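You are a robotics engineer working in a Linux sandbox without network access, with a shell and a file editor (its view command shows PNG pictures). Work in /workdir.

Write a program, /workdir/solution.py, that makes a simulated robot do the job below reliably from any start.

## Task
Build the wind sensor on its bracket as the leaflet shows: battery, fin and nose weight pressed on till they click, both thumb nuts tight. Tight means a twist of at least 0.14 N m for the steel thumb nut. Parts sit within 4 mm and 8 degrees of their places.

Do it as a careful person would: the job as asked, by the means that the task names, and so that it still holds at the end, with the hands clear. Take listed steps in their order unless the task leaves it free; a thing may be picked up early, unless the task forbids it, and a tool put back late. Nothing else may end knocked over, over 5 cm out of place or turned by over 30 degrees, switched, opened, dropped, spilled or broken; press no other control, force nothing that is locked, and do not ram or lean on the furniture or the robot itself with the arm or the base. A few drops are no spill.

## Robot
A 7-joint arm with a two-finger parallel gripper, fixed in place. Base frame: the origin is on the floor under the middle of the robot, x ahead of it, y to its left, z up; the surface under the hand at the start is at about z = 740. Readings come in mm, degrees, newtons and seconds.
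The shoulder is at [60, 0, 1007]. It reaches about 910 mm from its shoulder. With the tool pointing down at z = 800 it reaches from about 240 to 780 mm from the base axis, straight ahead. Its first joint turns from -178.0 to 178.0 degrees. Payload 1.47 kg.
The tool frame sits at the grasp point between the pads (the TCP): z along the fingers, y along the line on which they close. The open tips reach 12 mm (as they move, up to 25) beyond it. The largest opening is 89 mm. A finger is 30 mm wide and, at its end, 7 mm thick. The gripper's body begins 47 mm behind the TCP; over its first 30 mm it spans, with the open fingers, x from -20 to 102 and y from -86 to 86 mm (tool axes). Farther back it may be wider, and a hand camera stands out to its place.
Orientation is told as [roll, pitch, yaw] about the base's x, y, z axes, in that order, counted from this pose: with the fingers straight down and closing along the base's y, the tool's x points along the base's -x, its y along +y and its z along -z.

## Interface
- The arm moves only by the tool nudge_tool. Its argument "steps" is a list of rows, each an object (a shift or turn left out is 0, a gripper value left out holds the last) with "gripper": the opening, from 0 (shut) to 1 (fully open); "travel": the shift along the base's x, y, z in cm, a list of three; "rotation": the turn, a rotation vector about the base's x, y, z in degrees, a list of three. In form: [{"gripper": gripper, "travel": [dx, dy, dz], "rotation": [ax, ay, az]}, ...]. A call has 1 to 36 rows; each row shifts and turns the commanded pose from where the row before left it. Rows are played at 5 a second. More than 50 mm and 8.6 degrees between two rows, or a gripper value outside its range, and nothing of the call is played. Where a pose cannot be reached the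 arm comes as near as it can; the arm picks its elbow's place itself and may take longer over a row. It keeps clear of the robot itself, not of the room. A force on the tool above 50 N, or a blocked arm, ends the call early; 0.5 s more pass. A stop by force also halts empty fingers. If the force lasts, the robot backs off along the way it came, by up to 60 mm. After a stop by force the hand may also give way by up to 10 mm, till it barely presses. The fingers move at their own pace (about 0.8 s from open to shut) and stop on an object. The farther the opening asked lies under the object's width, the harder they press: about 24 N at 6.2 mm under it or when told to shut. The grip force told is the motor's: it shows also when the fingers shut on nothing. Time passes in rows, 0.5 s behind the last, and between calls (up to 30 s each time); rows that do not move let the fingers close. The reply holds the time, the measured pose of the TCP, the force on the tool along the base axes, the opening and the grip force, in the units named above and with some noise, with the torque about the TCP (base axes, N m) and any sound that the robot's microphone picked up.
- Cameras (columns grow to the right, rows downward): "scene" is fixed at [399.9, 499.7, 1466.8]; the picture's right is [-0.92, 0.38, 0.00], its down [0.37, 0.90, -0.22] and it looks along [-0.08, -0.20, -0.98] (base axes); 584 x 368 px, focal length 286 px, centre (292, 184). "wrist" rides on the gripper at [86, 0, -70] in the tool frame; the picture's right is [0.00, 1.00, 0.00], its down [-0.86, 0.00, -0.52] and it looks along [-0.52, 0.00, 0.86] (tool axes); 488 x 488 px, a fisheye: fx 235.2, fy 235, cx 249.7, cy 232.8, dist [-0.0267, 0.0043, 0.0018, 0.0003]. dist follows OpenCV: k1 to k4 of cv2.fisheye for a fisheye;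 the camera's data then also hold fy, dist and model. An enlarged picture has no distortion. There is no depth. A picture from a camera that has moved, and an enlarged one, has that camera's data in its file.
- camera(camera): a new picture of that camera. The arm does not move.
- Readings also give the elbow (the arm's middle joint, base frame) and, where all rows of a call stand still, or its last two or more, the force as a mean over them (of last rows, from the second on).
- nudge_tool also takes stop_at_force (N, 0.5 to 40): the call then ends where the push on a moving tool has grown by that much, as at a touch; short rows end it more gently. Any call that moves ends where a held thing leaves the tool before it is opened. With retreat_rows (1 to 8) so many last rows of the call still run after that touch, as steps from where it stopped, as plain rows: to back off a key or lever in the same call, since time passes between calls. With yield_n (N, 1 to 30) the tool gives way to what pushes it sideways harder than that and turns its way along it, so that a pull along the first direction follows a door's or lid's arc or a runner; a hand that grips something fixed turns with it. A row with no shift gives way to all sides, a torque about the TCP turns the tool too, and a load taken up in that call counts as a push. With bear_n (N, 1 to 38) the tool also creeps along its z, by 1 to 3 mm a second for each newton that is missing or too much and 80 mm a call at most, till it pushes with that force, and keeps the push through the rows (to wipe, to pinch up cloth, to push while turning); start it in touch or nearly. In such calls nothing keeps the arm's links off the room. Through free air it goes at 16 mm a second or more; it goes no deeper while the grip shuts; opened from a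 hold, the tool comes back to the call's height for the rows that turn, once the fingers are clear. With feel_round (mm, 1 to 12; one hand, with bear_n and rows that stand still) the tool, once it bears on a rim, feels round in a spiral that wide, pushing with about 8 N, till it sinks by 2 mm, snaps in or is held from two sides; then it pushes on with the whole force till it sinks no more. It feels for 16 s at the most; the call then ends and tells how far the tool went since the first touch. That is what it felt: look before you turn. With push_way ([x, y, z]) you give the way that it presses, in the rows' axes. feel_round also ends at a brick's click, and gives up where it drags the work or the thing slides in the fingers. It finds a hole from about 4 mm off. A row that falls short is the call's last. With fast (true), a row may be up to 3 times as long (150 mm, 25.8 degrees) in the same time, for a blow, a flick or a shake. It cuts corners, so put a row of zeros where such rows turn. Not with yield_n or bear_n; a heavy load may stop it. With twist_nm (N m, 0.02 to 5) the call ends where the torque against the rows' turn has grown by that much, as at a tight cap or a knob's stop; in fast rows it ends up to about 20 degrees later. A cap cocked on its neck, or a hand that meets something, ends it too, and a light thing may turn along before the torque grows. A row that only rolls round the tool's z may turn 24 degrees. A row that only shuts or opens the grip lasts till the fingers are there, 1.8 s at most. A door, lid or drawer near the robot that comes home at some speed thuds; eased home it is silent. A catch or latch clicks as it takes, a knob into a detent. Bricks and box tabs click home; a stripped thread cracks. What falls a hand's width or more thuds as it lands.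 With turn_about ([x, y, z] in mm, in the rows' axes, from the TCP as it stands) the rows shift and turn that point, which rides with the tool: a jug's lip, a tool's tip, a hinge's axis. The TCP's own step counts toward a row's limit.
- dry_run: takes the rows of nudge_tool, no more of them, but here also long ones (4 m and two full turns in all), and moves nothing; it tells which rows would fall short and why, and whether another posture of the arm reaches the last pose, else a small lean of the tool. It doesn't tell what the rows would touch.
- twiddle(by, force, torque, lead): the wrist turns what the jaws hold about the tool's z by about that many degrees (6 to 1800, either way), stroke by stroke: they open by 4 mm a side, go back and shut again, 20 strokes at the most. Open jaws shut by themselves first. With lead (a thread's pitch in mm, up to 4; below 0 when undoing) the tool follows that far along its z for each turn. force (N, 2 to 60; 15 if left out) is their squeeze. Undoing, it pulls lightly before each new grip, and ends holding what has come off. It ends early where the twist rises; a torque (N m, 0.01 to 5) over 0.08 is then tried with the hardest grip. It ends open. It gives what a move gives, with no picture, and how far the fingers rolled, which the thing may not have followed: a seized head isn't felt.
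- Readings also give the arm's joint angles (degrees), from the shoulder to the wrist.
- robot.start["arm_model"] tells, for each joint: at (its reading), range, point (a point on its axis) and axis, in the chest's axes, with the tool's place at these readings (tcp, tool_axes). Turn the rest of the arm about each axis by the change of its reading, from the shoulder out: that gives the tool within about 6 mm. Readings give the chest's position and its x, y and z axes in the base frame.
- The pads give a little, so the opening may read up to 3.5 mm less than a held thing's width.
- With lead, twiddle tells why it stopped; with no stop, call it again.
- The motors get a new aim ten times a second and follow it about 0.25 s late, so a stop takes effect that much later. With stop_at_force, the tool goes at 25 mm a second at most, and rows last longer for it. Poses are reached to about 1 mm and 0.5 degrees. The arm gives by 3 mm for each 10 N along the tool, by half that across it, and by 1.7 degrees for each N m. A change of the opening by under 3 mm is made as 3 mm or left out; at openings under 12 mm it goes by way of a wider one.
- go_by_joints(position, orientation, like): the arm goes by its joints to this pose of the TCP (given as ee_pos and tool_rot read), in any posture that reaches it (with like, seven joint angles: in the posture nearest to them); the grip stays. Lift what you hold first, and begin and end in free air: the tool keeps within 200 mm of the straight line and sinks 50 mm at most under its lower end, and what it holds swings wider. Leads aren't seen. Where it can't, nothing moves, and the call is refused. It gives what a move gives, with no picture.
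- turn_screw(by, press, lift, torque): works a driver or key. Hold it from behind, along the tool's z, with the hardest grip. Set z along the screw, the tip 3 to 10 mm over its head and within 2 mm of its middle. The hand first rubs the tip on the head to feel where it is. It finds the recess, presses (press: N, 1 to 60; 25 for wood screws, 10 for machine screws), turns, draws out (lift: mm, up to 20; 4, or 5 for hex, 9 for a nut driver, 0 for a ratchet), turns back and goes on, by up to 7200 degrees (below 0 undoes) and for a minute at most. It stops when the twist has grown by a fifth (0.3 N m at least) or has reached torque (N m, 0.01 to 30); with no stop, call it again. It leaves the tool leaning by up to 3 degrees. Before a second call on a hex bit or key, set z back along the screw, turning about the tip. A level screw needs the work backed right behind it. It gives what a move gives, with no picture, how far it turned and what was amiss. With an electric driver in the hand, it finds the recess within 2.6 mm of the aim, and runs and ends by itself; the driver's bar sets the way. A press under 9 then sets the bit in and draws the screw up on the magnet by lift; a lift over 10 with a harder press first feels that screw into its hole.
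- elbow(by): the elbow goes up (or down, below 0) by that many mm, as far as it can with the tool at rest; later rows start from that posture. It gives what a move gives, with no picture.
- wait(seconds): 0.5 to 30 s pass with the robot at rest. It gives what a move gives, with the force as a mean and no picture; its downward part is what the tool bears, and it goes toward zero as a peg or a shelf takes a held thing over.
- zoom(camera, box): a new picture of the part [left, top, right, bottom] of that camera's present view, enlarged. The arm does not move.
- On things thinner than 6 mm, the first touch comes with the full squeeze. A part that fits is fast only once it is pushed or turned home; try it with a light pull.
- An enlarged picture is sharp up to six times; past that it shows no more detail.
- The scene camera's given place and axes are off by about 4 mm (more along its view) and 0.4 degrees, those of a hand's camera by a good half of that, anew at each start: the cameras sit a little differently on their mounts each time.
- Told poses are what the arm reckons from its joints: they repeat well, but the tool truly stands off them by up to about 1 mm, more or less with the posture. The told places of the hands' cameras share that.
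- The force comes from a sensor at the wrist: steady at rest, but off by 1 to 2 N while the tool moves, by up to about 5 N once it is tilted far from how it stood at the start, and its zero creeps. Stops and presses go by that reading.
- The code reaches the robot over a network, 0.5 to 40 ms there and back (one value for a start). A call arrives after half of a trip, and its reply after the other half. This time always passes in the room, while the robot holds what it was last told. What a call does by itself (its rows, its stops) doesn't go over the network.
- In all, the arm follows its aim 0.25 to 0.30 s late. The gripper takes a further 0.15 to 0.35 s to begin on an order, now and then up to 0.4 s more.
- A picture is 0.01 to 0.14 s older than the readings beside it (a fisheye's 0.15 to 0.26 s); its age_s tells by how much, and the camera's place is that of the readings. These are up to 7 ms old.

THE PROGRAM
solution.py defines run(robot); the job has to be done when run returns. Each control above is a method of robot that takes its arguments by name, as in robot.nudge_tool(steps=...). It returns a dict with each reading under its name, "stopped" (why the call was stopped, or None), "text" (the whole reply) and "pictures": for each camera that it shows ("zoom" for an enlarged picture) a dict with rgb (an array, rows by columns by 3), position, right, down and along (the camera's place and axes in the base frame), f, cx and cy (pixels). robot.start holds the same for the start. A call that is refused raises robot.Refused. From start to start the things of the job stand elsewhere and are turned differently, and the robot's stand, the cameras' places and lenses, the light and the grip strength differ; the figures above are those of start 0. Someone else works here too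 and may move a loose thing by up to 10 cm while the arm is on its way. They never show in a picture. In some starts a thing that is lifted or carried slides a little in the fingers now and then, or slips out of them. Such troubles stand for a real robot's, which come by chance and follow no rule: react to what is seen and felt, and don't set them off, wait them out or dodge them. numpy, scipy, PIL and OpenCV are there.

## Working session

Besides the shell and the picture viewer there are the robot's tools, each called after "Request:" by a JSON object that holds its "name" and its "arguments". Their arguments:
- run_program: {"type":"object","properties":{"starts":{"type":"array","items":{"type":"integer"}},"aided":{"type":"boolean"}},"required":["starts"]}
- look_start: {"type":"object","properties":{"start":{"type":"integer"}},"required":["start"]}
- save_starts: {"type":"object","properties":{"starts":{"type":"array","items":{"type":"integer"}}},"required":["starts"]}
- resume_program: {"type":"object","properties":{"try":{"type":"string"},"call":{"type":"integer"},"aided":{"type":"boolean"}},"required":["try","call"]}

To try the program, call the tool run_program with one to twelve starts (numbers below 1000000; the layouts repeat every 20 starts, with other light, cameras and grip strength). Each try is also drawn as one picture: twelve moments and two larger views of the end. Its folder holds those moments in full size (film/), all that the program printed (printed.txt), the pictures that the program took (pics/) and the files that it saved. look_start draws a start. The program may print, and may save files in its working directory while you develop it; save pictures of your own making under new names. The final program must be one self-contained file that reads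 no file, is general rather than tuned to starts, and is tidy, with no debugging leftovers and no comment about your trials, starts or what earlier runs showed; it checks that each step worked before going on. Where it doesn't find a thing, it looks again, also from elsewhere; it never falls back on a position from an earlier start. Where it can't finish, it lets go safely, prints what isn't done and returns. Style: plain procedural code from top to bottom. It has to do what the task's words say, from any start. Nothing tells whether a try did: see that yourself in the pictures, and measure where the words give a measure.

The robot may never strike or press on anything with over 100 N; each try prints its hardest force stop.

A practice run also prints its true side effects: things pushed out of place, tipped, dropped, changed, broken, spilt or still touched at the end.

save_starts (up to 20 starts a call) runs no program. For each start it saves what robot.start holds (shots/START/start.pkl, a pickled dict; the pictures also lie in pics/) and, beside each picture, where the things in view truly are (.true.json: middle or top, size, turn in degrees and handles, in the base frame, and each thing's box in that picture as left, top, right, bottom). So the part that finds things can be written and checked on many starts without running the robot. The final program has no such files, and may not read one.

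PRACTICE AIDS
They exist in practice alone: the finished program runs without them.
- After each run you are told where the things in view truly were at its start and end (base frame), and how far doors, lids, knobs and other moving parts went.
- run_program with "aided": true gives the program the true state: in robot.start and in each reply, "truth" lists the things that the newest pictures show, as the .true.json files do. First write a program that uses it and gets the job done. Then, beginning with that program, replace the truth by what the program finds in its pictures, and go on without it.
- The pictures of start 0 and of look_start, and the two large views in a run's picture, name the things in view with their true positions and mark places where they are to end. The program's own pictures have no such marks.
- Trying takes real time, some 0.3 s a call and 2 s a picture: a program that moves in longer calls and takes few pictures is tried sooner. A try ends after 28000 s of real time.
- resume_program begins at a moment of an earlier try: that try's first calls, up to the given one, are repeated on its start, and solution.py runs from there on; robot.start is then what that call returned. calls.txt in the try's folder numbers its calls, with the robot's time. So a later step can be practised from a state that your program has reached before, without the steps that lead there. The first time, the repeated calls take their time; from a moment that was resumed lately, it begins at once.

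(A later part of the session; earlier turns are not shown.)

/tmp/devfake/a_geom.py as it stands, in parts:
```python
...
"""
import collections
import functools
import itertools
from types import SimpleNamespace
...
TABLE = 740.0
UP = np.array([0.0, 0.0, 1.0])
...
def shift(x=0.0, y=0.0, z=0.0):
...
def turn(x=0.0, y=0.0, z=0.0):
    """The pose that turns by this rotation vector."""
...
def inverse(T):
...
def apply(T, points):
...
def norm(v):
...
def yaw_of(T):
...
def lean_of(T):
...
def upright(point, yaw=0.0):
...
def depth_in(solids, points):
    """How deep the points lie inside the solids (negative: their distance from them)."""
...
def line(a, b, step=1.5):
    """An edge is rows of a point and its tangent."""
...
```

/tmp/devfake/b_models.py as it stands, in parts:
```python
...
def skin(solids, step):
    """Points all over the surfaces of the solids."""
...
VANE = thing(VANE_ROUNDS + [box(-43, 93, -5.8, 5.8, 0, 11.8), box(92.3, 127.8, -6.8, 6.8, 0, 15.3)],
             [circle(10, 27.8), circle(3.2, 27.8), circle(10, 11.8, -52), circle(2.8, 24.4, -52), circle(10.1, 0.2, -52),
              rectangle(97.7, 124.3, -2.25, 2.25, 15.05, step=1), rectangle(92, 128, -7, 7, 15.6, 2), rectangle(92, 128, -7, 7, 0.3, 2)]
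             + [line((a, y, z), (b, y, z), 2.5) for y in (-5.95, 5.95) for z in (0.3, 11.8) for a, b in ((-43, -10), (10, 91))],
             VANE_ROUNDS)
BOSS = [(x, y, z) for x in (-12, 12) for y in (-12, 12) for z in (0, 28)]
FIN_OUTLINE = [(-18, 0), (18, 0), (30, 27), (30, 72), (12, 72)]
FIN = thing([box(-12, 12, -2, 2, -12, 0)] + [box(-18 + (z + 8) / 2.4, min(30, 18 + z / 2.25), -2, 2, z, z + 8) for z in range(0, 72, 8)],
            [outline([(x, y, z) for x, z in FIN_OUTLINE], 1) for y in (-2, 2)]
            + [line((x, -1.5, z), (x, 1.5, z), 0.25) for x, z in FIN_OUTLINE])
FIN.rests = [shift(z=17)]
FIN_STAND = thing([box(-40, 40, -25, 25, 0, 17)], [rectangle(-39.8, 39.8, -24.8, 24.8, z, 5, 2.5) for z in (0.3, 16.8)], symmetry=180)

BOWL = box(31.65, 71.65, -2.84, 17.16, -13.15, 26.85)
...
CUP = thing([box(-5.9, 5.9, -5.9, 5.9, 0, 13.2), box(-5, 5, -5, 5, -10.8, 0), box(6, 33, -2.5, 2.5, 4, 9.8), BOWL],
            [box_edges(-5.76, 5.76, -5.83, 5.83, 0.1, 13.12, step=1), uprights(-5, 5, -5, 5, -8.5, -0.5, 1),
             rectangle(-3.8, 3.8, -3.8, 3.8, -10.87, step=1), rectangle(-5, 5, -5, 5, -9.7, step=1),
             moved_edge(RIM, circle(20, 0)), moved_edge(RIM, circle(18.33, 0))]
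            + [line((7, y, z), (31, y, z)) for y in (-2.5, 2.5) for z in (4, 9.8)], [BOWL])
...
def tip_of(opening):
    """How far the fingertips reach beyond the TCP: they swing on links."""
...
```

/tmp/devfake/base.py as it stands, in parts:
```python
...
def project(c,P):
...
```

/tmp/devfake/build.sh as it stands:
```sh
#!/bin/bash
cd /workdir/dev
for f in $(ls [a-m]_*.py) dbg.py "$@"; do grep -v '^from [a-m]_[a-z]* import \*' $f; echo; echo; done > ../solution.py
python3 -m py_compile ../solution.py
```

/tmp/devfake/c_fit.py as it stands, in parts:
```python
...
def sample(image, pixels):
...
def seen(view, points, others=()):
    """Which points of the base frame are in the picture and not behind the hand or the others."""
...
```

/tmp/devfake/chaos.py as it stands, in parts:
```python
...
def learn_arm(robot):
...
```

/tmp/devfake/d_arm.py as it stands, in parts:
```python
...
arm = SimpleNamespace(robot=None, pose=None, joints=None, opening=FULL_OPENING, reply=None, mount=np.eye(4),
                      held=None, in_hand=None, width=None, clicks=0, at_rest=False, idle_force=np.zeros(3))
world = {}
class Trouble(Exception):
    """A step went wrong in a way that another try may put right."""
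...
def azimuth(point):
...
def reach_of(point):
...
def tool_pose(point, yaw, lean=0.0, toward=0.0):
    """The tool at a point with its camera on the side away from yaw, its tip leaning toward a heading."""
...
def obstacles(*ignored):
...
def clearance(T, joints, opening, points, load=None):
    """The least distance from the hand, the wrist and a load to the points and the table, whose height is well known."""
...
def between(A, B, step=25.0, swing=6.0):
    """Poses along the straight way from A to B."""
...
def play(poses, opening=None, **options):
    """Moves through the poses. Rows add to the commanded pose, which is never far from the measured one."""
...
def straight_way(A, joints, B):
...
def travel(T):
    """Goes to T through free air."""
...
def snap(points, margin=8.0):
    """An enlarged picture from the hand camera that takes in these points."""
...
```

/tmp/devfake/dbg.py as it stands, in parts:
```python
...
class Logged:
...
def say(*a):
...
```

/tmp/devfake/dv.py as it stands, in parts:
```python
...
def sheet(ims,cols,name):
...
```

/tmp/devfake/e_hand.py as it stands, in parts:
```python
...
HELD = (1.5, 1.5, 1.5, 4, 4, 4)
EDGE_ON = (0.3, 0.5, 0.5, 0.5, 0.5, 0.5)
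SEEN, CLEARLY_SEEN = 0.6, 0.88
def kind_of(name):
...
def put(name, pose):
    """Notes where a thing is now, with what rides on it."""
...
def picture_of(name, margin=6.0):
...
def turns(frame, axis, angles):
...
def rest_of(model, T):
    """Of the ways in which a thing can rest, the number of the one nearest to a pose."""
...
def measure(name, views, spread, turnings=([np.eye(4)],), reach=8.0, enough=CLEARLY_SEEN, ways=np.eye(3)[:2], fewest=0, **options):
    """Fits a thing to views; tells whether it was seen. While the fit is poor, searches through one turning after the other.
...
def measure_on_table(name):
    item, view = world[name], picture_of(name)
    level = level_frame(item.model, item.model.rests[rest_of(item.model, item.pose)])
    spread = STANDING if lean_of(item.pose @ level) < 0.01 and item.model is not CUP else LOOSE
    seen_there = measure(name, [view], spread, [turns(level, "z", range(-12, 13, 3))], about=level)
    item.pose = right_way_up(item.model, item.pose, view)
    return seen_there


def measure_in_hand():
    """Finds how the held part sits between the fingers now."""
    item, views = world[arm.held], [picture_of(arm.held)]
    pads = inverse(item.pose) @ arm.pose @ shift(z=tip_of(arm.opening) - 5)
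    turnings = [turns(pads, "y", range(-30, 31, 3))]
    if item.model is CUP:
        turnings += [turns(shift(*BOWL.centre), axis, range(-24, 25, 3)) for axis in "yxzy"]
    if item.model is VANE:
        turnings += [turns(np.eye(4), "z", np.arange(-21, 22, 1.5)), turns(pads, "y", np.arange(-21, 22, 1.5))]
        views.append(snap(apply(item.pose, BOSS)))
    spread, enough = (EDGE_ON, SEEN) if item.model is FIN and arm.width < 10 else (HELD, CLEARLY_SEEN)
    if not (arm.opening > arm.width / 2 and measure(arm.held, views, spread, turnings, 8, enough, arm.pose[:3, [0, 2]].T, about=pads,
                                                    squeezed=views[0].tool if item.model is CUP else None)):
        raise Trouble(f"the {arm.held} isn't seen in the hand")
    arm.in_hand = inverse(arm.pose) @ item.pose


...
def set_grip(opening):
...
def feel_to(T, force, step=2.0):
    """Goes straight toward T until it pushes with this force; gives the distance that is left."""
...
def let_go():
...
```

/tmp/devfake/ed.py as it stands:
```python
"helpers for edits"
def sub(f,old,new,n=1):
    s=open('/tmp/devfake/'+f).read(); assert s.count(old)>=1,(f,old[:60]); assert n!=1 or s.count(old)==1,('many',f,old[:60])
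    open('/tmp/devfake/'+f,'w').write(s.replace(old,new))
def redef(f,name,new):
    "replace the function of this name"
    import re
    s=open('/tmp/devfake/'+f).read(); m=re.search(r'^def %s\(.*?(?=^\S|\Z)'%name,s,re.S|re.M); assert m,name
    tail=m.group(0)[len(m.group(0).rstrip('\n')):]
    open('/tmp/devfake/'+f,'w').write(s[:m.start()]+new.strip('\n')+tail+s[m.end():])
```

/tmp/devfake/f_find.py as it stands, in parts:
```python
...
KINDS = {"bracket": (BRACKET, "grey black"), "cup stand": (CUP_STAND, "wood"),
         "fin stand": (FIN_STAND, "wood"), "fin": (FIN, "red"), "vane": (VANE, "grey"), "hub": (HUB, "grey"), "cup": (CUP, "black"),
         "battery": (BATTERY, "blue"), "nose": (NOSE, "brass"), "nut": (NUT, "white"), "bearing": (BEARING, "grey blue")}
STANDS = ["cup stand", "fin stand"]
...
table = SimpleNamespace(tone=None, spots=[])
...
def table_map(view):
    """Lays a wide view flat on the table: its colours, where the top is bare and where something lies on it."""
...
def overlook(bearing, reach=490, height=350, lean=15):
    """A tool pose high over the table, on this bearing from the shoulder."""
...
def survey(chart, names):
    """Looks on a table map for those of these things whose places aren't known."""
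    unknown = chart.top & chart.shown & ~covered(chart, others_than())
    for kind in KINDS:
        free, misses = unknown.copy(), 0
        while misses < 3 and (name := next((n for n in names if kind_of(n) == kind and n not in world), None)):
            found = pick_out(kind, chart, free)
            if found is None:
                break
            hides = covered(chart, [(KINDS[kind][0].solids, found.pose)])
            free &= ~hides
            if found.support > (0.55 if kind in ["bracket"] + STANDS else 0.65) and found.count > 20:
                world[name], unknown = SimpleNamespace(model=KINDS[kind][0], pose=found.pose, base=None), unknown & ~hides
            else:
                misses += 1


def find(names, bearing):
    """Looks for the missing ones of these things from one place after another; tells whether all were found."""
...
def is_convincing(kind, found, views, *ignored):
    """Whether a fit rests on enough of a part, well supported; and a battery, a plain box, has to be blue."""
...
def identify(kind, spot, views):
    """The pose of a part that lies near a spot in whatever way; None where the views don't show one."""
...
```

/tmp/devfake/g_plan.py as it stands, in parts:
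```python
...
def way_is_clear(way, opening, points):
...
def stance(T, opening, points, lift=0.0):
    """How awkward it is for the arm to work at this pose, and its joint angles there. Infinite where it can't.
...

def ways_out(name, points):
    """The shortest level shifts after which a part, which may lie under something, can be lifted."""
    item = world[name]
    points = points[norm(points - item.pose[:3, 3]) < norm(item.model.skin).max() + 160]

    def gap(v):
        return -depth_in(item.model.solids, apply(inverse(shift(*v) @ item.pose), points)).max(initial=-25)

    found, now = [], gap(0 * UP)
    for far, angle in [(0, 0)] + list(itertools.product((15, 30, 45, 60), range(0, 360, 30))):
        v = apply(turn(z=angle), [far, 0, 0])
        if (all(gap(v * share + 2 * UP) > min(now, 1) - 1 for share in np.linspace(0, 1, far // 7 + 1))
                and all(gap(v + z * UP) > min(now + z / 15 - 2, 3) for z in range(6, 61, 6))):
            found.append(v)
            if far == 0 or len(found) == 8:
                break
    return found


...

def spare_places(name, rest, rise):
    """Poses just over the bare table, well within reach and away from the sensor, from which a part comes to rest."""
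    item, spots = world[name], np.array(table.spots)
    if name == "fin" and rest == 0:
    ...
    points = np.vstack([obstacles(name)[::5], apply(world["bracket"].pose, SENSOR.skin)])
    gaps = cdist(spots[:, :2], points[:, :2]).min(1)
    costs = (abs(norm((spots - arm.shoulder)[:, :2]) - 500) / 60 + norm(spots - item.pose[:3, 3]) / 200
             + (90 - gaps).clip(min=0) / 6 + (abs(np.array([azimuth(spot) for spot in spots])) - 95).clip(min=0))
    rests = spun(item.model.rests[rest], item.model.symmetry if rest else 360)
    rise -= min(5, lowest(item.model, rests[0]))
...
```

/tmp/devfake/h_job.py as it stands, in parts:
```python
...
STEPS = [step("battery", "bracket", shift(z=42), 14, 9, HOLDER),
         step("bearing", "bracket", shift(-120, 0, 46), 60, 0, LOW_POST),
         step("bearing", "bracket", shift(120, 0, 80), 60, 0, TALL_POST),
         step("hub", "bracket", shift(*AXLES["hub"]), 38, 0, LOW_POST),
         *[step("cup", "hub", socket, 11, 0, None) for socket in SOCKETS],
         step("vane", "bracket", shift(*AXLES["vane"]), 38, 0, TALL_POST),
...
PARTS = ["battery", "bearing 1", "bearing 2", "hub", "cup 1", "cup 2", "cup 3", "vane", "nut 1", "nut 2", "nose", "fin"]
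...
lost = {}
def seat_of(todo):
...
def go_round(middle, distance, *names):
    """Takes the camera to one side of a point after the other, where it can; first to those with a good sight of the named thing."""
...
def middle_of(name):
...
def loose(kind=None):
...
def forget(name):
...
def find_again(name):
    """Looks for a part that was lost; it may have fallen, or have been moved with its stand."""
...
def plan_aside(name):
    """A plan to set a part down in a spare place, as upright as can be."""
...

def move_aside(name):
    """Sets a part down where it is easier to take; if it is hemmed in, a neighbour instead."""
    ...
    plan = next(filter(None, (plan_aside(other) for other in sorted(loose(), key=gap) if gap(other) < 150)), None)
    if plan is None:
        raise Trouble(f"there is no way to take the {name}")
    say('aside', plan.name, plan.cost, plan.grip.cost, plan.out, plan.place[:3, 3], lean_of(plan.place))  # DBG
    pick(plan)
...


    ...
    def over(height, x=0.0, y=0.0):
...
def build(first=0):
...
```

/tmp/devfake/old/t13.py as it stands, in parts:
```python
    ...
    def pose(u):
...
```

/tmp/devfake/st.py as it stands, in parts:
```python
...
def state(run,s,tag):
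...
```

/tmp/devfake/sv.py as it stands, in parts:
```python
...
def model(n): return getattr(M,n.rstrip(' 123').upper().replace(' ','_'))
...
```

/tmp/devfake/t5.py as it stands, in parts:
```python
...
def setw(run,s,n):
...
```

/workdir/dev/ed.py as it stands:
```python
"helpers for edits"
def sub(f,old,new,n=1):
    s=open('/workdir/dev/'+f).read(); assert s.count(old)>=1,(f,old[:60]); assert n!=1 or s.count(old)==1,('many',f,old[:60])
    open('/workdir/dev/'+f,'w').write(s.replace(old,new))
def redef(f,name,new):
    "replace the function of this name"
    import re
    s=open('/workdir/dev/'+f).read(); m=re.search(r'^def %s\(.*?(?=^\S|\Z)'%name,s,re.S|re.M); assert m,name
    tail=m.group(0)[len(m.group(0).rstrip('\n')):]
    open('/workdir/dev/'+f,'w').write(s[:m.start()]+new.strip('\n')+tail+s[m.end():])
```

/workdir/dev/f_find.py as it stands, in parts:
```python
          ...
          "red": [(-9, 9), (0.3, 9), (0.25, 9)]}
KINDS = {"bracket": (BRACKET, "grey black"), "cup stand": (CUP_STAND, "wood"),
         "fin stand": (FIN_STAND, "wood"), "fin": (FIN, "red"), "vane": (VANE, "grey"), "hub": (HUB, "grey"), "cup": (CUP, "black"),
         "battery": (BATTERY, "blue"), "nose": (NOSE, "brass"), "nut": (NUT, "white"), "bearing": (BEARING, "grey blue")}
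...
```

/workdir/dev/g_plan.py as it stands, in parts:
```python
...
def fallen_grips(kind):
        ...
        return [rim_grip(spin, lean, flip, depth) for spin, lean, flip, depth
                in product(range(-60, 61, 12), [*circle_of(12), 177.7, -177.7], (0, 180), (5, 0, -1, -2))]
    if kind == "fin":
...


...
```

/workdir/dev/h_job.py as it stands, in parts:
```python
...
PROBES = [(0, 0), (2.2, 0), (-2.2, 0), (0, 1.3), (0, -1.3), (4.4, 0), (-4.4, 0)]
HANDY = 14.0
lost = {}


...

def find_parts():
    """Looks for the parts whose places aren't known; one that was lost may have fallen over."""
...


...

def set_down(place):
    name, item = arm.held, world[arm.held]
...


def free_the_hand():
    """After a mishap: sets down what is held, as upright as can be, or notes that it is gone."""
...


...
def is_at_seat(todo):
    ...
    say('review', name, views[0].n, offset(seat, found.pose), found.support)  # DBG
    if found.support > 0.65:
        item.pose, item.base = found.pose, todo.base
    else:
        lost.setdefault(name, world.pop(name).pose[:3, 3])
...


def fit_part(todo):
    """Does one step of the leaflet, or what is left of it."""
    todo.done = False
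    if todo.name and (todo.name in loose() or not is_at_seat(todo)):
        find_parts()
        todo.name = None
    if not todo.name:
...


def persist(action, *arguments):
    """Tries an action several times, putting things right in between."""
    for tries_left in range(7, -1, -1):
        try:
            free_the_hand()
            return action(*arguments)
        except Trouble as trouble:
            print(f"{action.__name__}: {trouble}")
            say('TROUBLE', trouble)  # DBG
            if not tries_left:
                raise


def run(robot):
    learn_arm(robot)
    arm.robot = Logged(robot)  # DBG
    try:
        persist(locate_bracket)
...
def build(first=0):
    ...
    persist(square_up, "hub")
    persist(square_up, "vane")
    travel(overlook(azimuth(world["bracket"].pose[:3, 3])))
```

```bash
cd /workdir/dev; grep -h '^# pick_out' ../runs/0{37,38,40}_start*/log.txt | sed 's/cup stand/cupstand/; s/fin stand/finstand/' | awk '{print $3, $7}' | sort | awk '{a[$1]=a[$1] " " substr($2,2,3)} END{for(k in a) print k, a[k]}' | cut -c1-420; grep -h 'falls short\|fell short\|short' ../runs/0*/log.txt | grep -v '^#' | sed 's/.*stopped/stopped/' | cut -c1-200 | sort | uniq -c | sort -rn | head -5
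```

```text
cupstand  .21 .21 .48 .54 .64 .66 .70 .71 .71 .71 .73 .75 .76 .76 .77 .77 .77 .77 .78 .78 .78 .79 .79 .79 .80 .81 .81 .81 .81 .83 .85 .86 .87 .89
battery  .79 .80 .81 .82 .82 .85 .85 .86 .86 .86 .87 .87 .90 .90 .90 .91 .92 .93 .94 .94 .94 .95 .95 .96 .96 .97 .98 .99 .00 .00
vane  .65 .67 .70 .72 .72 .72 .73 .75 .76 .76 .76 .76 .77 .78 .78 .78 .78 .79 .79 .80 .80 .81 .81 .83 .83 .83 .85 .86 .90 .90
nut  .45 .47 .52 .56 .61 .85 .85 .86 .86 .86 .87 .87 .87 .87 .88 .88 .88 .88 .88 .88 .89 .89 .89 .89 .89 .90 .90 .90 .90 .90 .90 .91 .91 .91 .91 .91 .91 .91 .91 .91 .92 .92 .92 .92 .92 .92 .92 .92 .93 .93 .93 .93 .94 .94 .94 .94 .96 .96 .96 .96 .96 .96 .96 .96 .98
nose  .74 .78 .78 .79 .81 .84 .87 .88 .90 .90 .90 .91 .91 .92 .92 .92 .93 .94 .95 .95 .96 .96 .96 .96 .97 .97 .98 .98 .99 .00
hub  .18 .19 .25 .26 .28 .28 .29 .30 .30 .30 .32 .34 .39 .47 .54 .74 .75 .76 .76 .78 .78 .79 .79 .79 .80 .82 .82 .82 .82 .82 .82 .82 .82 .83 .83 .84 .84 .86 .86 .86 .87 .87 .87 .87 .88 .88
bearing  .43 .56 .74 .77 .78 .79 .79 .79 .80 .82 .84 .84 .85 .85 .85 .86 .86 .86 .87 .87 .88 .88 .88 .89 .89 .89 .89 .89 .89 .89 .89 .90 .90 .91 .91 .92 .92 .92 .92 .93 .93 .93 .94 .94 .94 .94 .94 .94 .94 .94 .95 .95 .95 .95 .96 .96 .96 .96 .96 .96 .96 .97 .97 .97 .98
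cup  .23 .25 .26 .26 .27 .27 .28 .28 .28 .30 .31 .31 .32 .33 .34 .35 .35 .36 .37 .38 .38 .43 .43 .55 .64 .67 .67 .70 .71 .71 .72 .74 .75 .76 .76 .76 .77 .77 .77 .79 .80 .81 .81 .82 .82 .83 .83 .84 .85 .85 .85 .85 .86 .87 .87 .87 .87 .87 .88 .88 .88 .88 .88 .89 .89 .89 .90 .90 .90 .90 .90 .90 .90 .91 .91 .91 .91 .91 .92 .92 .92 .92 .92 .92 .93 .93 .93 .93 .93 .93 .93 .94 .94 .94 .94 .94 .94 .94 .94 .95 .95 .95 .95 .95
finstand  .51 .52 .56 .66 .70 .71 .72 .75 .75 .75 .76 .78 .78 .78 .79 .79 .82 .83 .83 .83 .84 .84 .84 .86 .87 .88 .88 .91 .91 .92 .95 .96 .97 .97 .98 .98 .99
fin  .00 .00 .00 .00 .00 .00 .00 .00 .00 .00 .00 .00 .00 .00 .00 .00 .00 .00 .00 .00 .01 .01 .01 .02 .02 .02 .03 .03 .04 .04 .04 .05 .06 .07 .10 .10 .12 .12 .12 .12 .13 .15 .15 .16 .16 .17 .18 .22 .28 .28 .28 .28 .29 .29 .29 .29 .29 .29 .30 .30 .30 .30 .31 .31 .31 .31 .31 .31 .32 .32 .32 .32 .32 .32 .32 .33 .33 .33 .33 .33 .33 .34 .34 .35 .35 .35 .35 .35 .35 .35 .35 .36 .36 .36 .36 .36 .36 .36 .36 .36 .37 .37 .37 .37
bracket  .12 .16 .17 .17 .18 .25 .28 .29 .41 .54 .59 .59 .65 .65 .68 .69 .69 .70 .70 .70 .71 .71 .73 .73 .73 .73 .73 .73 .75 .75 .75 .76 .76 .78 .78 .78 .80 .80 .81 .82 .83
      1 550 nudge_tool {'steps': (5, [1.51, 4.17, 39.75], [0.0, 0.0, -0.0]), 'stop_at_force': 15} t 1036.4 real 1518 [752.9, -17.5, 928.0] [3.2, 5.3, 100.2] [0.2, -0.2, 0.2] [0.04, 0.04, -0.02] 14.0 0.0 [1.6,
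      1 546 nudge_tool {'steps': (2, [-1.86, 6.49, -11.75], [-3.45, 2.77, -8.38])} t 1029.3 real 1507 [755.8, -20.6, 941.2] [1.9, 4.6, 103.0] [0.2, 0.0, 0.1] [0.02, 0.04, -0.02] 16.8 0.1 [0.3, 63.3, -1.2, 23.
      1 513 nudge_tool {'steps': (1, [0.0, 0.0, 0.0], [0.0, 0.0, 0.0])} t 992.0 real 1513 [563.8, -470.9, 897.9] [-1.7, 2.1, 87.4] [0.1, -0.1, 0.6] [0.04, 0.0, 0.01] 13.9 0.0 [-41.8, 47.7, -1.9, 59.1, 0.9, 70
      1 479 nudge_tool {'steps': (1, [0.0, 0.0, 0.0], [0.0, 0.0, 0.0])} t 919.6 real 1092 [797.5, 146.0, 898.7] [-0.7, 28.5, 132.2] [0.1, 0.3, 0.4] [-0.01, 0.08, -0.02] 14.0 0.0 [19.3, 55.6, -2.6, 50.9, -26.4
      1 261 nudge_tool {'steps': (5, [0.1, 0.17, 109.99], [0.1, 0.02, 0.03])} t 376.1 real 504 [60.7, 441.3, 918.8] [-90.1, -0.4, 164.4] [-0.8, 0.9, 0.1] [0.02, -0.01, -0.13] 24.4 0.0 [-0.2, 12.1, 101.5, 167.
```

```bash
cd /workdir/dev; S=400 C=3 python3 vw.py 040 27 '[221,222,223]' 'fin'; cat vw.py; cat /tmp/fake_all.txt | cut -c1-420
```

```text
"vw.py RUN START n1,n2.. [names] : views with the world as it was after the next view"
from off import *
import os
from h_job import *
run,s,ns=sys.argv[1],int(sys.argv[2]),eval(sys.argv[3]); names=sys.argv[4].split(',') if len(sys.argv)>4 else []
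ims=[]
for n in ns:
    v=dv.runview(run,s,n)
    try: w=pickle.load(open(f'/workdir/runs/{run}_start{s}/view{n+1:03d}.pkl','rb'))
    except: w=pickle.load(open(f'/workdir/runs/{run}_start{s}/view{n:03d}.pkl','rb'))
    me=pickle.load(open(f'/workdir/runs/{run}_start{s}/view{n:03d}.pkl','rb'))
    items=[(KINDS[kind_of(k)][0],me['tool']@w['in_hand'] if k==w['held']==me['held'] else T) for k,T in w['world'].items() if kind_of(k) in names or k in names]
    im=overlay(v,items); ims.append(cv2.resize(im,None,fx=int(os.environ.get("S",480))/max(im.shape),fy=int(os.environ.get("S",480))/max(im.shape)))
sheet(ims,min(len(ims),int(os.environ.get("C",4))),'vw')
0 53s aside cup 2 0 0 [ 98 448 749] 90|battery 5 1 0|bearing 1 2 0 0|bearing 2 2 0 0|hub 0 0 0|cup 1 1 0 0|cup 2 2 0 -60|swing hub -60 cup 1 3|cup 3 2 1 165|swing hub 165 cup 1 3|swing hub 15 cup 3 3|vane 2 2 0|nut 1 1 0 0|nut 2 0 0 0|aside nose 10 5 [541 130 741] 0|nose 1 0 0|fin 4 2 0
```

View /workdir/pics/vw.png

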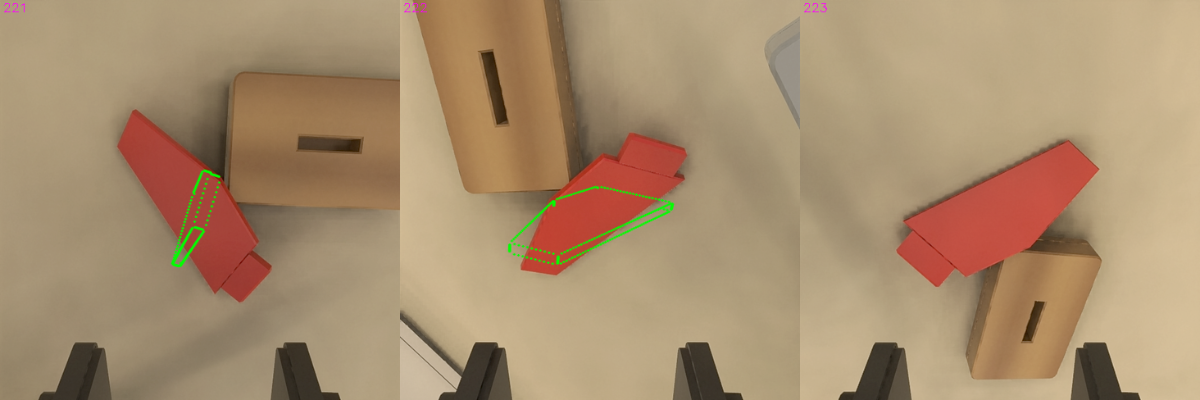

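```bash
cat /tmp/fake_all.txt | cut -c1-60; ps aux | grep fake | head -3
```

```text
0 53s aside cup 2 0 0 [ 98 448 749] 90|battery 5 1 0|bearing
1 85s aside cup 2 0 0 [241 468 749] 90|aside nut 2 6 3 [ 520
agent    11667  0.0  0.0   4320  2684 ?        S    16:43   0:00 grep fake
```

```bash
cd /workdir/dev; cat > t24.py <<'E'
from t5 import *
table_map(setw('040',27,0))
vs=[setw('040',27,n) for n in (223,222,221)][::-1]
spot=apply(world['fin'].pose,FIN.skin.mean(0)); del world['fin']
T=identify('fin',spot,vs); print(T)
ims=[]
for v in vs:
    side=np.sign(apply(inverse(T),v.pose[:3,3])[1])
    g=np.mgrid[-25:25:400j,side*2:side*2+.1,15:-25:320j].reshape(3,400,320).transpose(2,1,0)
    im=sample(v.rgb,project(v,apply(T,g))).astype(np.uint8).copy()
    for x in range(-20,21,5): cv2.line(im,(int((x+25)*8),0),(int((x+25)*8),319),(255,255,255) if x%10==0 else (128,128,128),1)
    for z in range(-20,11,5): cv2.line(im,(0,int((15-z)*8)),(399,int((15-z)*8)),(255,255,255) if z%10==0 else (128,128,128),1)
    ims.append(im)
sheet(ims,3,'vw')
E
python3 t24.py
```

```text
identify fin 221 [821.33 107.25 752.  ] 0.23 0.83 0.83 0.27 0.82 0.26 0.26 0.49 0.21 0.24 0.30 0.42 0.22 0.26 0.26 0.29 0.53 0.59
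identified 0.83 763 [804.06  82.87 750.15] [ 0.55 -0.81 -0.22]
[[  0.82   0.45   0.36 804.06]
 [ -0.19  -0.38   0.91  82.87]
 [  0.55  -0.81  -0.22 750.15]
 [  0.     0.     0.     1.  ]]
```

View /workdir/pics/vw.png

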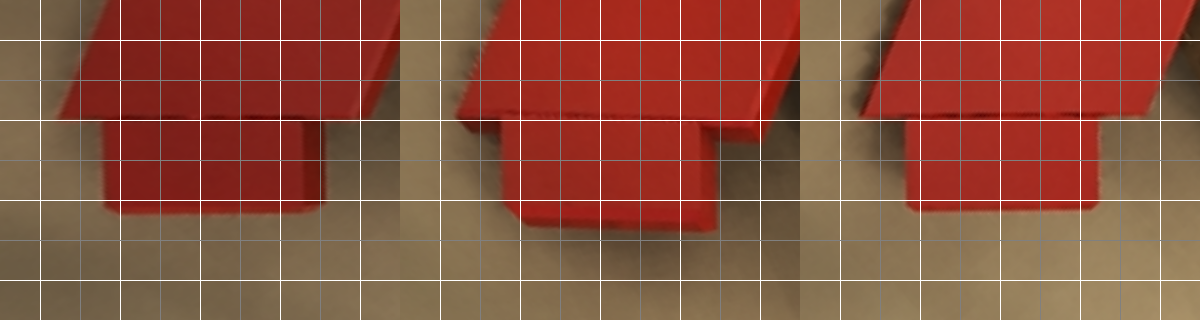

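```bash
cd /workdir/dev; cat > p1.py <<'E'
from ed import *
sub('b_models.py','''            + [line((x, -1.5, z), (x, 1.5, z), 0.25) for x, z in FIN_OUTLINE])''',
'''            + [line((x, -1.5, z), (x, 1.5, z), 0.25) for x, z in FIN_OUTLINE]
            + [line((x, y, -1), (x, y, -10.5)) for x in (-12, 12) for y in (-2, 2)]
            + [line((-11, y, -11.4), (11, y, -11.4)) for y in (-1.8, 1.8)])''')
sub('g_plan.py','''                in product(range(-60, 61, 12), [*circle_of(12), 177.7, -177.7], (0, 180), (5, 0, -1, -2))]''',
'''                in product(range(-60, 61, 12), [*circle_of(12), 177.7, -177.7], (0, 180), (5, 0, -1, -2)) if depth > 0 or abs(lean) > 150]''')
sub('e_hand.py','''    seen_there = measure(name, [view], spread, [turns(level, "z", range(-12, 13, 3))], about=level)''',
'''    seen_there = measure(name, [view], spread, [turns(level, "z", yaws) for yaws in (range(-12, 13, 3), range(0, 360, 6))], about=level)''')
redef('e_hand.py','measure_in_hand','''
def find_in_hand():
    """Finds how the held part sits between the fingers now; tells whether it was seen."""
    item, views = world[arm.held], [picture_of(arm.held)]
    pads = inverse(item.pose) @ arm.pose @ shift(z=tip_of(arm.opening) - 5)
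    turnings = [turns(pads, "y", range(-30, 31, 3))]
    if item.model is CUP:
        turnings += [turns(shift(*BOWL.centre), axis, range(-24, 25, 3)) for axis in "yxzy"]
    if item.model is VANE:
        turnings += [turns(np.eye(4), "z", np.arange(-21, 22, 1.5)), turns(pads, "y", np.arange(-21, 22, 1.5))]
        views.append(snap(apply(item.pose, BOSS)))
    spread, enough = (EDGE_ON, SEEN) if item.model is FIN and arm.width < 10 else (HELD, CLEARLY_SEEN)
    was_seen = arm.opening > arm.width / 2 and measure(arm.held, views, spread, turnings, 8, enough, arm.pose[:3, [0, 2]].T, about=pads,
                                                       squeezed=views[0].tool if item.model is CUP else None)
    arm.in_hand = inverse(arm.pose) @ item.pose
    return was_seen


def measure_in_hand():
    if not find_in_hand():
        raise Trouble(f"the {arm.held} isn't seen in the hand")
''')
sub('f_find.py','''                world[name], unknown = SimpleNamespace(model=KINDS[kind][0], pose=found.pose, base=None), unknown & ~hides
''','''                world[name] = SimpleNamespace(model=KINDS[kind][0], pose=found.pose, base=None, support=found.support)
                unknown &= ~hides
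''')
redef('h_job.py','find_parts','''
def check_up_on(names):
    """Looks from near by whether these loose parts lie as noted; forgets those that don't."""
    for name in names:
        looks = (measure_on_table(name) for _ in go_round(middle_of(name), 170, name))
        if not (next(looks, True) or next(looks, False)):
            forget(name)


def missing_parts():
    return [name for name in PARTS if name not in world]


def find_parts():
    """Looks for the parts whose places aren't known; one that was lost may have fallen over."""
    if unseen := [name for name in missing_parts() if name not in lost]:
        find(unseen + STANDS, azimuth(world["bracket"].pose[:3, 3]))
        lost.update({name: world["bracket"].pose[:3, 3] for name in unseen if name not in world})
        check_up_on([name for name in unseen if name in world and world[name].support < 0.76])
    for name in missing_parts():
        find_again(name)
    if missing_parts():
        raise Trouble("not to be seen: " + ", ".join(missing_parts()))
''')
redef('h_job.py','set_down','''
def set_down(place, height=15.0):
    """Brings the held part to this height over a place, and lowers it by feel."""
    name, item = arm.held, world[arm.held]
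    on_table = shift(z=TABLE + item.model.rests[rest_of(item.model, place)][2, 3] - place[2, 3]) @ place
    travel(shift(z=height) @ place @ inverse(arm.in_hand))
    find_in_hand()
    if feel_to(shift(z=9) @ place @ inverse(arm.in_hand), 4, 4) < 3:
        feel_to(shift(z=-3) @ on_table @ inverse(arm.in_hand), 3, 1.5)
    let_go()
    item.pose = on_table
    if not measure_on_table(name):
        forget(name)
        raise Trouble(f"the {name} didn't stay as it was set down")
''')
redef('h_job.py','free_the_hand','''
def is_caught():
    """Draws the held part straight up if it touches something; tells whether it won't come."""
    touches = clearance(arm.pose, arm.joints, arm.opening, obstacles(), arm.held) < 3
    return touches and feel_to(shift(z=65) @ arm.aim, 8, 4) > 58


def free_the_hand():
    """After a mishap: sets down what is held, as upright as can be, or notes that it is gone."""
    name = arm.held
    was_seen = name and find_in_hand()
    if name and (arm.opening < 1.5 or is_caught()):
        let_go()
        forget(name)
    elif name:
        points, height = obstacles(), 15 if was_seen else 70
        for rest, rise in itertools.product(range(len(world[name].model.rests)), (1, 6, 12, 25)):
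            places = spare_places(name, rest, rise)
            costs = [stance(place @ inverse(arm.in_hand), arm.opening + 10, points, height)[0] for place in places]
            if min(costs, default=np.inf) < np.inf:
                return set_down(places[int(np.argmin(costs))], height)
        raise Trouble(f"there is no way to set the {name} down")
    elif arm.width is not None:
        let_go()
''')
sub('h_job.py','''    if found.support > 0.65:
        item.pose, item.base = found.pose, todo.base
''','''    if is_convincing(todo.kind, found, views, name):
        item.pose, item.base = found.pose, todo.base
        lost.pop(name, None)
''')
sub('h_job.py','''    todo.done = False
    if todo.name and''','''    todo.done = False
    if todo.name in lost and norm(lost[todo.name] - seat_of(todo)[:3, 3]) > 90:
        find_again(todo.name)
    if todo.name and''')
redef('h_job.py','persist','''
def persist(action, *arguments):
    """Tries an action several times, putting things right in between."""
    mishap = None
    for tries_left in range(TRIES - 1, -1, -1):
        try:
            free_the_hand()
            if mishap is not None:
                check_up_on([name for name in loose() if norm((middle_of(name) - mishap)[:2]) < 150])
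            return action(*arguments)
        except (Trouble, arm.robot.Refused) as trouble:
            print(f"{action.__name__}: {trouble}")
            say('TROUBLE', trouble)  # DBG
            mishap = arm.pose[:3, 3]
            if not tries_left:
                raise
''')
sub('h_job.py','HANDY = 14.0\n','HANDY = 14.0\nTRIES = 12\n')
redef('h_job.py','run','''
def withdraw():
    """Leaves the hand empty and clear of the work, as far as that can be done."""
    with contextlib.suppress(Trouble, arm.robot.Refused):
        free_the_hand()
    with contextlib.suppress(Trouble, arm.robot.Refused):
        if arm.held:
            feel_to(shift(z=TABLE - arm.pose[2, 3]) @ arm.aim, 3, 4)
            let_go()
        travel(overlook(azimuth(arm.pose[:3, 3])))


def run(robot):
    learn_arm(robot)
    arm.robot = Logged(robot)  # DBG
    try:
        persist(locate_bracket)
        persist(find_parts)
        build()
        print("The wind sensor is built.")
    except (Trouble, robot.Refused) as trouble:
        undone = [todo.kind for todo in STEPS if not todo.done] or ["squaring up the hub and the vane"]
        print(f"Given up: {trouble}. Not done: {', '.join(undone)}.")
    withdraw()
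''')
sub('h_job.py','''    persist(square_up, "vane")
    travel(overlook(azimuth(world["bracket"].pose[:3, 3])))''','''    persist(square_up, "vane")''')
sub('a_geom.py','import collections\n','import collections\nimport contextlib\n')
E
python3 p1.py; ./build.sh; cat /tmp/fake_all.txt | cut -c1-520
```

```text
0 53s aside cup 2 0 0 [ 98 448 749] 90|battery 5 1 0|bearing 1 2 0 0|bearing 2 2 0 0|hub 0 0 0|cup 1 1 0 0|cup 2 2 0 -60|swing hub -60 cup 1 3|cup 3 2 1 165|swing hub 165 cup 1 3|swing hub 15 cup 3 3|vane 2 2 0|nut 1 1 0 0|nut 2 0 0 0|aside nose 10 5 [541 130 741] 0|nose 1 0 0|fin 4 2 0
1 85s aside cup 2 0 0 [241 468 749] 90|aside nut 2 6 3 [ 520 -290  741] 0|aside nose 7 2 [ 560 -190  741] 0|battery 6 0 0|bearing 1 2 0 0|bearing 2 2 0 0|hub 0 0 0|cup 2 1 0 -45|swing hub -45 hub 0|cup 3 5 3 -165|swing hub -165 cup 2 4|aside cup 1 6 5 [320 416 749] 90|cup 1 2 0 -75|swing hub -75 cup 2 3|swing hub 45 cup 2 3|vane 0 0 0|nut 1 1 0 0|nut 2 0 0 0|nose 1 0 0|fin 1 0 0
2 50s battery 5 0 0|bearing 1 2 0 0|bearing 2 2 0 0|hub 0 0 0|cup 1 2 0 150|swing hub 150 hub 0|cup 3 2 1 -105|swing hub -105 cup 1 3|cup 2 3 1 -120|swing hub -120 cup 1 3|swing hub -45 cup 2 3|vane 1 0 0|nut 2 1 0 0|nut 1 8 5 0|nose 2 2 0|fin 1 0 0
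```

```bash
cd /workdir/dev; cat > p1.py <<'E'
from ed import *
redef('g_plan.py','ways_out','''
def gap_after(name, v, points):
    """The room between a part and the points once it is shifted by v."""
    item = world[name]
    return -depth_in(item.model.solids, apply(inverse(shift(*v) @ item.pose), points)).max(initial=-25)


def level_shifts(name, lengths, points):
    """The level shifts of these lengths that a part is free to make."""
    tightest = min(gap_after(name, 0 * UP, points), 1) - 1
    for length in lengths:
        for v in (apply(turn(z=angle), [length, 0, 0]) for angle in range(0, 360 if length else 1, 30)):
            if all(gap_after(name, v * share + 2 * UP, points) > tightest for share in np.linspace(0, 1, length // 7 + 1)):
                yield v


def ways_out(name, points):
    """The shortest level shifts after which a part, which may lie under something, can be lifted."""
    item = world[name]
    points = points[norm(points - item.pose[:3, 3]) < norm(item.model.skin).max() + 160]
    now = gap_after(name, 0 * UP, points)
    can_rise = lambda v: all(gap_after(name, v + z * UP, points) > min(now + z / 15 - 2, 3) for z in range(6, 61, 6))
    return (list(filter(can_rise, level_shifts(name, [0], points)))
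            or list(itertools.islice(filter(can_rise, level_shifts(name, (15, 30, 45, 60), points)), 8)))
''')
sub('g_plan.py','''def spare_places(name, rest, rise):''','''def remoteness(spots, points):
    """How ill spots on the table suit as places for a part: they should be well within reach and away from the points."""
    return (abs(norm((spots - arm.shoulder)[:, :2]) - 500) / 60 + (90 - cdist(spots[:, :2], points[:, :2]).min(1)).clip(min=0) / 6
            + (abs(np.array([azimuth(spot) for spot in spots])) - 95).clip(min=0))


def best_drag(name):
    """The pose in which the shut fingers can bear on a part, and the shift that draws it to the best place; None where there is none."""
    item, points, best = world[name], obstacles(name), (np.inf, None)
    body = apply(item.pose, item.model.skin)
    middle, bearing = body.mean(0), azimuth(body.mean(0))
    shifts = np.array([v for v in level_shifts(name, (40, 80, 120), points) if cdist([middle + v], table.spots).min() < 40]).reshape(-1, 3)
    costs = remoteness(middle + shifts, points[::5]) if len(shifts) else []
    for nearer, lean, yaw in itertools.product((0, 12, 24), range(0, 71, 7), (180, 0)):
        spot = body[np.argmax(body[:, 2] - norm(body - apply(upright(middle, bearing), [-nearer, 0, 0]))) ]
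        T = tool_pose(spot, bearing + yaw, lean, bearing)
        T = T @ shift(15 * np.sign(T[2, 0]) * (lean > 0), 0, -tip_of(0))
        cost, joints = stance(T, 0, points, 20)
        for i in np.argsort(costs):
            if cost + nearer / 6 + costs[i] < best[0] and way_is_clear(straight_way(T, joints, shift(*shifts[i]) @ T), 0, points):
                best = cost + nearer / 6 + costs[i], (T, shifts[i])
    return best[1]


def spare_places(name, rest, rise):''')
sub('g_plan.py','''    gaps = cdist(spots[:, :2], points[:, :2]).min(1)
    costs = (abs(norm((spots - arm.shoulder)[:, :2]) - 500) / 60 + norm(spots - item.pose[:3, 3]) / 200
             + (90 - gaps).clip(min=0) / 6 + (abs(np.array([azimuth(spot) for spot in spots])) - 95).clip(min=0))
''','''    costs = remoteness(spots, points) + norm(spots - item.pose[:3, 3]) / 200
''')
sub('g_plan.py','[-nearer, 0, 0]))) ]','[-nearer, 0, 0])))]')
sub('h_job.py','''def move_aside(name):''','''def drag(name):
    """Draws a part that no grip suits to a better place, with the shut fingers bearing on it."""
    plan = best_drag(name)
    if plan is None:
        raise Trouble(f"there is no way to take the {name}")
    T, v = plan
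    say('drag', name, T[:3, 3], lean_of(T), v)  # DBG
    set_grip(0)
    travel(shift(z=20) @ T)
    feel_to(shift(z=-4) @ T, 3)
    play(between(arm.aim, shift(*v) @ arm.aim, 4), bear_n=float(np.clip(4 + arm.idle_force[2], 1, 38)), push_way=[0, 0, -1])
    feel_to(shift(z=30) @ arm.aim, 15, 8)
    set_grip(30)
    put(name, shift(*v) @ world[name].pose)
    forget(name)
    raise Trouble(f"the {name} had to be dragged, and has to be found anew")


def move_aside(name):''')
sub('h_job.py','''    if plan is None:
        raise Trouble(f"there is no way to take the {name}")
    say('aside',''','''    if plan is None:
        return drag(name)
    say('aside',''')
E
python3 p1.py; ./build.sh; cat t13.py t11.py; cat /tmp/fake_all.txt | cut -c1-520 | tail -n +4
```

```text
from st import *
for s in eval(sys.argv[1]):
    state('038',s,'11'); f=sorted(glob.glob(f'/workdir/runs/038_start{s}/view*.pkl'))[-1]; r=pickle.load(open(f,'rb'))
    L=[l for l in open(f'/workdir/runs/038_start{s}/log.txt') if l.startswith('# examine fin')][-1]; print(s,L.strip())
    t=[t for t in r['truth'] if t['name']=='tail fin'][0]; print(t)
    put('vane',r['world']['vane'])
    T=upright((*t['centre'][:2],740),t['yaw']+(180 if t['tilt']>100 else 0)); rest=FIN.rests[1 if t['tilt']>100 else 2]
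    world['fin'].pose=T@shift(*-apply(rest,[6,0,30])*[1,1,0])@rest
    t0=time.time(); p=plan_step(STEPS[11]); print(' step',p and (p.cost,p.by,p.grip.width),'%.0fs'%(time.time()-t0)); 
    t0=time.time(); p=plan_aside('fin'); print(' aside',p and (p.cost,p.grip.width,lean_of(p.place)),'%.0fs'%(time.time()-t0), 'outs',ways_out('fin',obstacles('fin','fin stand'))[:2])
    pts=obstacles('fin'); G=grips_for('fin','fallen'); H=[g for g in G if hand_height(world['fin'].pose@g.tool,g.width)>0.4]
    print(' grips',len(G),len(H),sum(stance(world['fin'].pose@g.tool,g.opening,pts)[0]<np.inf for g in H))
from t5 import *
import re
for rs in sys.argv[1:]:
    run,s=rs.split('_'); L=open(f'/workdir/runs/{run}_start{s}/log.txt').read(); L=L[L.index('checkpoint 11'):]
    print('==',rs)
    for m in list(re.finditer(r'# measure (fin|vane) (\d+) .* support (\S+) (\d+)',L))[:9]:
        k,n=m.group(1),int(m.group(2))
        try: me,w=[pickle.load(open(f'/workdir/runs/{run}_start{s}/view{i:03d}.pkl','rb')) for i in (n,n+1)]
        except: continue
        T=me['tool']@w['in_hand'] if k==w['held']==me['held'] else w['world'].get(k)
        t=[t for t in me['truth'] or [] if k in t['name'] and 'stand' not in t['name']]
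        if T is None or not t: print(k,n,'no truth'); continue
        t=t[0]; c=(6,0,30) if k=='fin' else (33,0,14)
        print(k,n,m.group(3),m.group(4),'true centre in est',apply(inverse(T),t['centre'])-c,'tilt true %.1f est %.1f'%(t['tilt'],lean_of(T)),'dyaw %.1f'%wrap(t['yaw']-yaw_of(T)),'held' if me['held']==k else '')
3 96s aside nut 2 9 4 [555  85 741] 0|aside nose 6 4 [236 466 741] 0|battery 5 1 0|bearing 1 2 0 0|bearing 2 4 2 0|hub 0 0 0|cup 3 2 0 120|swing hub 120 hub 0|cup 2 2 0 -30|swing hub -30 cup 3 3|cup 1 2 1 150|swing hub 150 cup 2 3|vane 2 2 0|nut 1 1 0 0|nut 2 2 2 0|nose 1 0 0|fin 12 10 0
```

```bash
cd /workdir/dev; cat st.py; grep -c 'no way to take' ../runs/040*/log.txt; cat > t25.py <<'E'
from st import *
state('040',27,'11'); table_map(setw('040',27,0)); vs=[setw('040',27,n) for n in (223,222,221)][::-1]
spot=apply(world['fin'].pose,FIN.skin.mean(0)); del world['fin']
T=identify('fin',spot,vs); world['fin']=SimpleNamespace(model=FIN,pose=T,base=None)
t=time.time(); print(plan_aside('fin'),time.time()-t)
t=time.time(); p=best_drag('fin'); print(p and (p[0][:3,3],lean_of(p[0]),p[1]),time.time()-t,reach_of(middle_of('fin')))
del world['fin stand']
for r in (760,800,830,860,880):
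  for k,rest in (('fin',FIN.rests[2]),('cup 1',CUP.rests[1])):
    world.pop('fin',0); world.pop('cup 1',0); m=KINDS[kind_of(k)][0]
    world[k]=SimpleNamespace(model=m,pose=upright((60+r,0,740),40)@shift(*-apply(rest,m.skin.mean(0))*[1,1,0])@rest,base=None)
    t=time.time(); a=plan_aside(k); t1=time.time(); p=best_drag(k); print(r,k,a and round(a.cost),'%.0fs'%(t1-t),p and (p[0][:3,3],round(lean_of(p[0])),p[1]),'%.0fs'%(time.time()-t1))
E
python3 t25.py
```

```text
"st.py: offline state from a checkpoint"
from off import *
import h_job,g_plan,f_find,e_hand,d_arm
from h_job import *
for m in (h_job,g_plan,f_find,e_hand,d_arm): m.say=print
G={**vars(h_job)}; exec(open('/workdir/dev/dbg.py').read(),G)
def state(run,s,tag):
    learn_arm(SimpleNamespace(start=pickle.load(open(f'/workdir/shots/{s%20}/start.pkl','rb'))))
    G['restore'](None,f'{run}_start{s}/',tag) if 0 else None
    a,w,_,top,steps=pickle.load(open(f'/workdir/runs/{run}_start{s}/state_{tag}.pkl','rb'))
    vars(arm).update(a); world.clear(); table.spots[:]=top[0]; table.tone=top[2] if len(top)>2 else None; lost.clear(); lost.update(top[1])
    for n,i in w.items(): world[n]=SimpleNamespace(model=LEAFLET if n=='leaflet' else KINDS[kind_of(n)][0],**i)
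    for x,y in zip(STEPS,steps): vars(x).update({k:v for k,v in y.items() if k not in('kind','base','seat','entry','rests_at','focus')})
../runs/040_start20/log.txt:2
../runs/040_start21/log.txt:2
../runs/040_start22/log.txt:0
../runs/040_start27/log.txt:6
../runs/040_start28/log.txt:0
../runs/040_start29/log.txt:0
../runs/040_start31/log.txt:1
../runs/040_start32/log.txt:0
../runs/040_start35/log.txt:8
../runs/040_start36/log.txt:0
../runs/040_start37/log.txt:8
../runs/040_start38/log.txt:2Traceback (most recent call last):
  File "/workdir/dev/t25.py", line 2, in <module>
    state('040',27,'11'); table_map(setw('040',27,0)); vs=[setw('040',27,n) for n in (223,222,221)][::-1]
                                    ^^^^
NameError: name 'setw' is not defined
```

```bash
cd /workdir/dev; sed -i '1a from t5 import setw' t25.py; python3 t25.py;  grep -h 'no way to take' ../runs/040*/log.txt | sort | uniq -c
```

```text
identify fin 221 [821.33 107.25 752.  ] 0.27 0.84 0.84 0.25 0.79 0.28 0.24 0.32 0.21 0.23 0.28 0.39 0.22 0.29 0.25 0.27 0.48 0.51
identified 0.84 859 [804.1   82.87 750.27] [ 0.54 -0.81 -0.23]
None 1.961282730102539
(array([828.64, 108.67, 780.2 ]), np.float64(158.99999999999997), array([-60.  , 103.92,   0.  ])) 8.069703340530396 770.9781205059422
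760 fin None 2s (array([805.74,   0.7 , 768.56]), 117, array([-103.92,  -60.  ,    0.  ])) 7s
760 cup 1 None 1s (array([829.02,  -1.  , 783.34]), 166, array([ -0., -80.,   0.])) 3s
800 fin None 1s (array([853.21,   0.35, 772.4 ]), 159, array([ -0., -40.,   0.])) 7s
800 cup 1 None 1s (array([862.1,  -1. , 784.6]), 152, array([ -0., -40.,   0.])) 3s
830 fin None 2s (array([889.04,   0.7 , 772.8 ]), 145, array([ -0., -40.,   0.])) 7s
830 cup 1 None 1s (array([888.58,  -1.  , 784.59]), 145, array([ -60.  , -103.92,    0.  ])) 3s
860 fin None 2s (array([893.4 ,   0.07, 772.8 ]), 145, array([ -60.  , -103.92,    0.  ])) 7s
860 cup 1 None 1s (array([885.58,  -8.6 , 779.74]), 152, array([-69.28, -40.  ,   0.  ])) 3s
880 fin None 2s None 8s
880 cup 1 None 1s (array([902.06,  -8.6 , 779.73]), 145, array([ -60.  , -103.92,    0.  ])) 4s
      1 # GAVE UP there is no way to take hold of the bearing 1 again
      1 # GAVE UP there is no way to take the bearing 2
      1 # GAVE UP there is no way to take the cup 1
      2 # GAVE UP there is no way to take the fin
      3 # TROUBLE there is no way to take hold of the battery again
      1 # TROUBLE there is no way to take hold of the bearing 1 again
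      1 # TROUBLE there is no way to take the bearing 2
      7 # TROUBLE there is no way to take the cup 1
     12 # TROUBLE there is no way to take the fin
```

```bash
cd /workdir/dev; cat > p1.py <<'E'
from ed import *
redef('g_plan.py','remoteness','''
def remoteness(spots, points, room):
    """How ill spots on the table suit as places for a part: they should be well within reach, with room from the points."""
    return (abs(norm((spots - arm.shoulder)[:, :2]) - 500) / 60 + (room - cdist(spots[:, :2], points[:, :2]).min(1)).clip(min=0) / 6
            + (abs(np.array([azimuth(spot) for spot in spots])) - 95).clip(min=0))
''')
sub('g_plan.py','remoteness(spots, points) +','remoteness(spots, points, 90) +')
sub('g_plan.py','costs = remoteness(middle + shifts, points[::5]) if','costs = 3 * remoteness(middle + shifts, points[::5], 40) if')
E
python3 p1.py; python3 t25.py | tail -12; python3 - <<'E'
import sys; sys.path.insert(0,'/workdir/dev')
from st import *
state('040',27,'11')
for n,i in world.items(): print(n,i.pose[:3,3],round(yaw_of(i.pose)))
s=np.array(table.spots); print(s[abs(s[:,1])<40][:,0].min(), s[abs(s[:,1])<40][:,0].max())
E
```

```text
None 1.905954122543335
(array([828.64, 108.67, 780.2 ]), np.float64(158.99999999999997), array([-60.  , 103.92,   0.  ])) 7.938671112060547 770.9781205059422
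760 fin None 2s (array([805.74,   0.7 , 768.56]), 117, array([-120.,    0.,    0.])) 7s
760 cup 1 None 1s (array([829.02,  -1.  , 783.34]), 166, array([ -0., -40.,   0.])) 4s
800 fin None 2s (array([853.21,   0.35, 772.4 ]), 159, array([ -0., -40.,   0.])) 8s
800 cup 1 None 1s (array([832.51,  -8.6 , 778.48]), 166, array([ -60.  , -103.92,    0.  ])) 4s
830 fin None 2s (array([879.71,   0.36, 772.81]), 152, array([ -60.  , -103.92,    0.  ])) 8s
830 cup 1 None 1s (array([888.58,  -1.  , 784.59]), 145, array([ -60.  , -103.92,    0.  ])) 4s
860 fin None 2s (array([893.4 ,   0.07, 772.8 ]), 145, array([ -60.  , -103.92,    0.  ])) 7s
860 cup 1 None 1s (array([885.58,  -8.6 , 779.74]), 152, array([-69.28, -40.  ,   0.  ])) 4s
880 fin None 2s None 8s
880 cup 1 None 1s (array([902.06,  -8.6 , 779.73]), 145, array([ -60.  , -103.92,    0.  ])) 3s
bracket [599.78 205.88 740.13] -45
leaflet [873.32 375.18 740.  ] -40
cup stand [358.01 431.29 740.46] -45
fin stand [863.19  66.38 740.15] 105
vane [684.87 119.52 842.35] -47
cup 2 [533.24 284.32 821.27] -14
cup 3 [501.74 275.59 821.95] -134
battery [599.95 203.98 782.34] 135
nut 2 [515.53 289.27 837.53] 75
bearing 1 [515.51 289.27 786.36] 45
bearing 2 [685.01 120.47 820.06] 45
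fin [863.24  65.08 757.01] -74
hub [514.88 289.15 808.22] -44
cup 1 [510.13 307.03 821.21] 106
nut 1 [685.   120.55 871.27] 105
nose [649.27 158.02 852.25] 13
471.44472722767216 1211.444727227672
```

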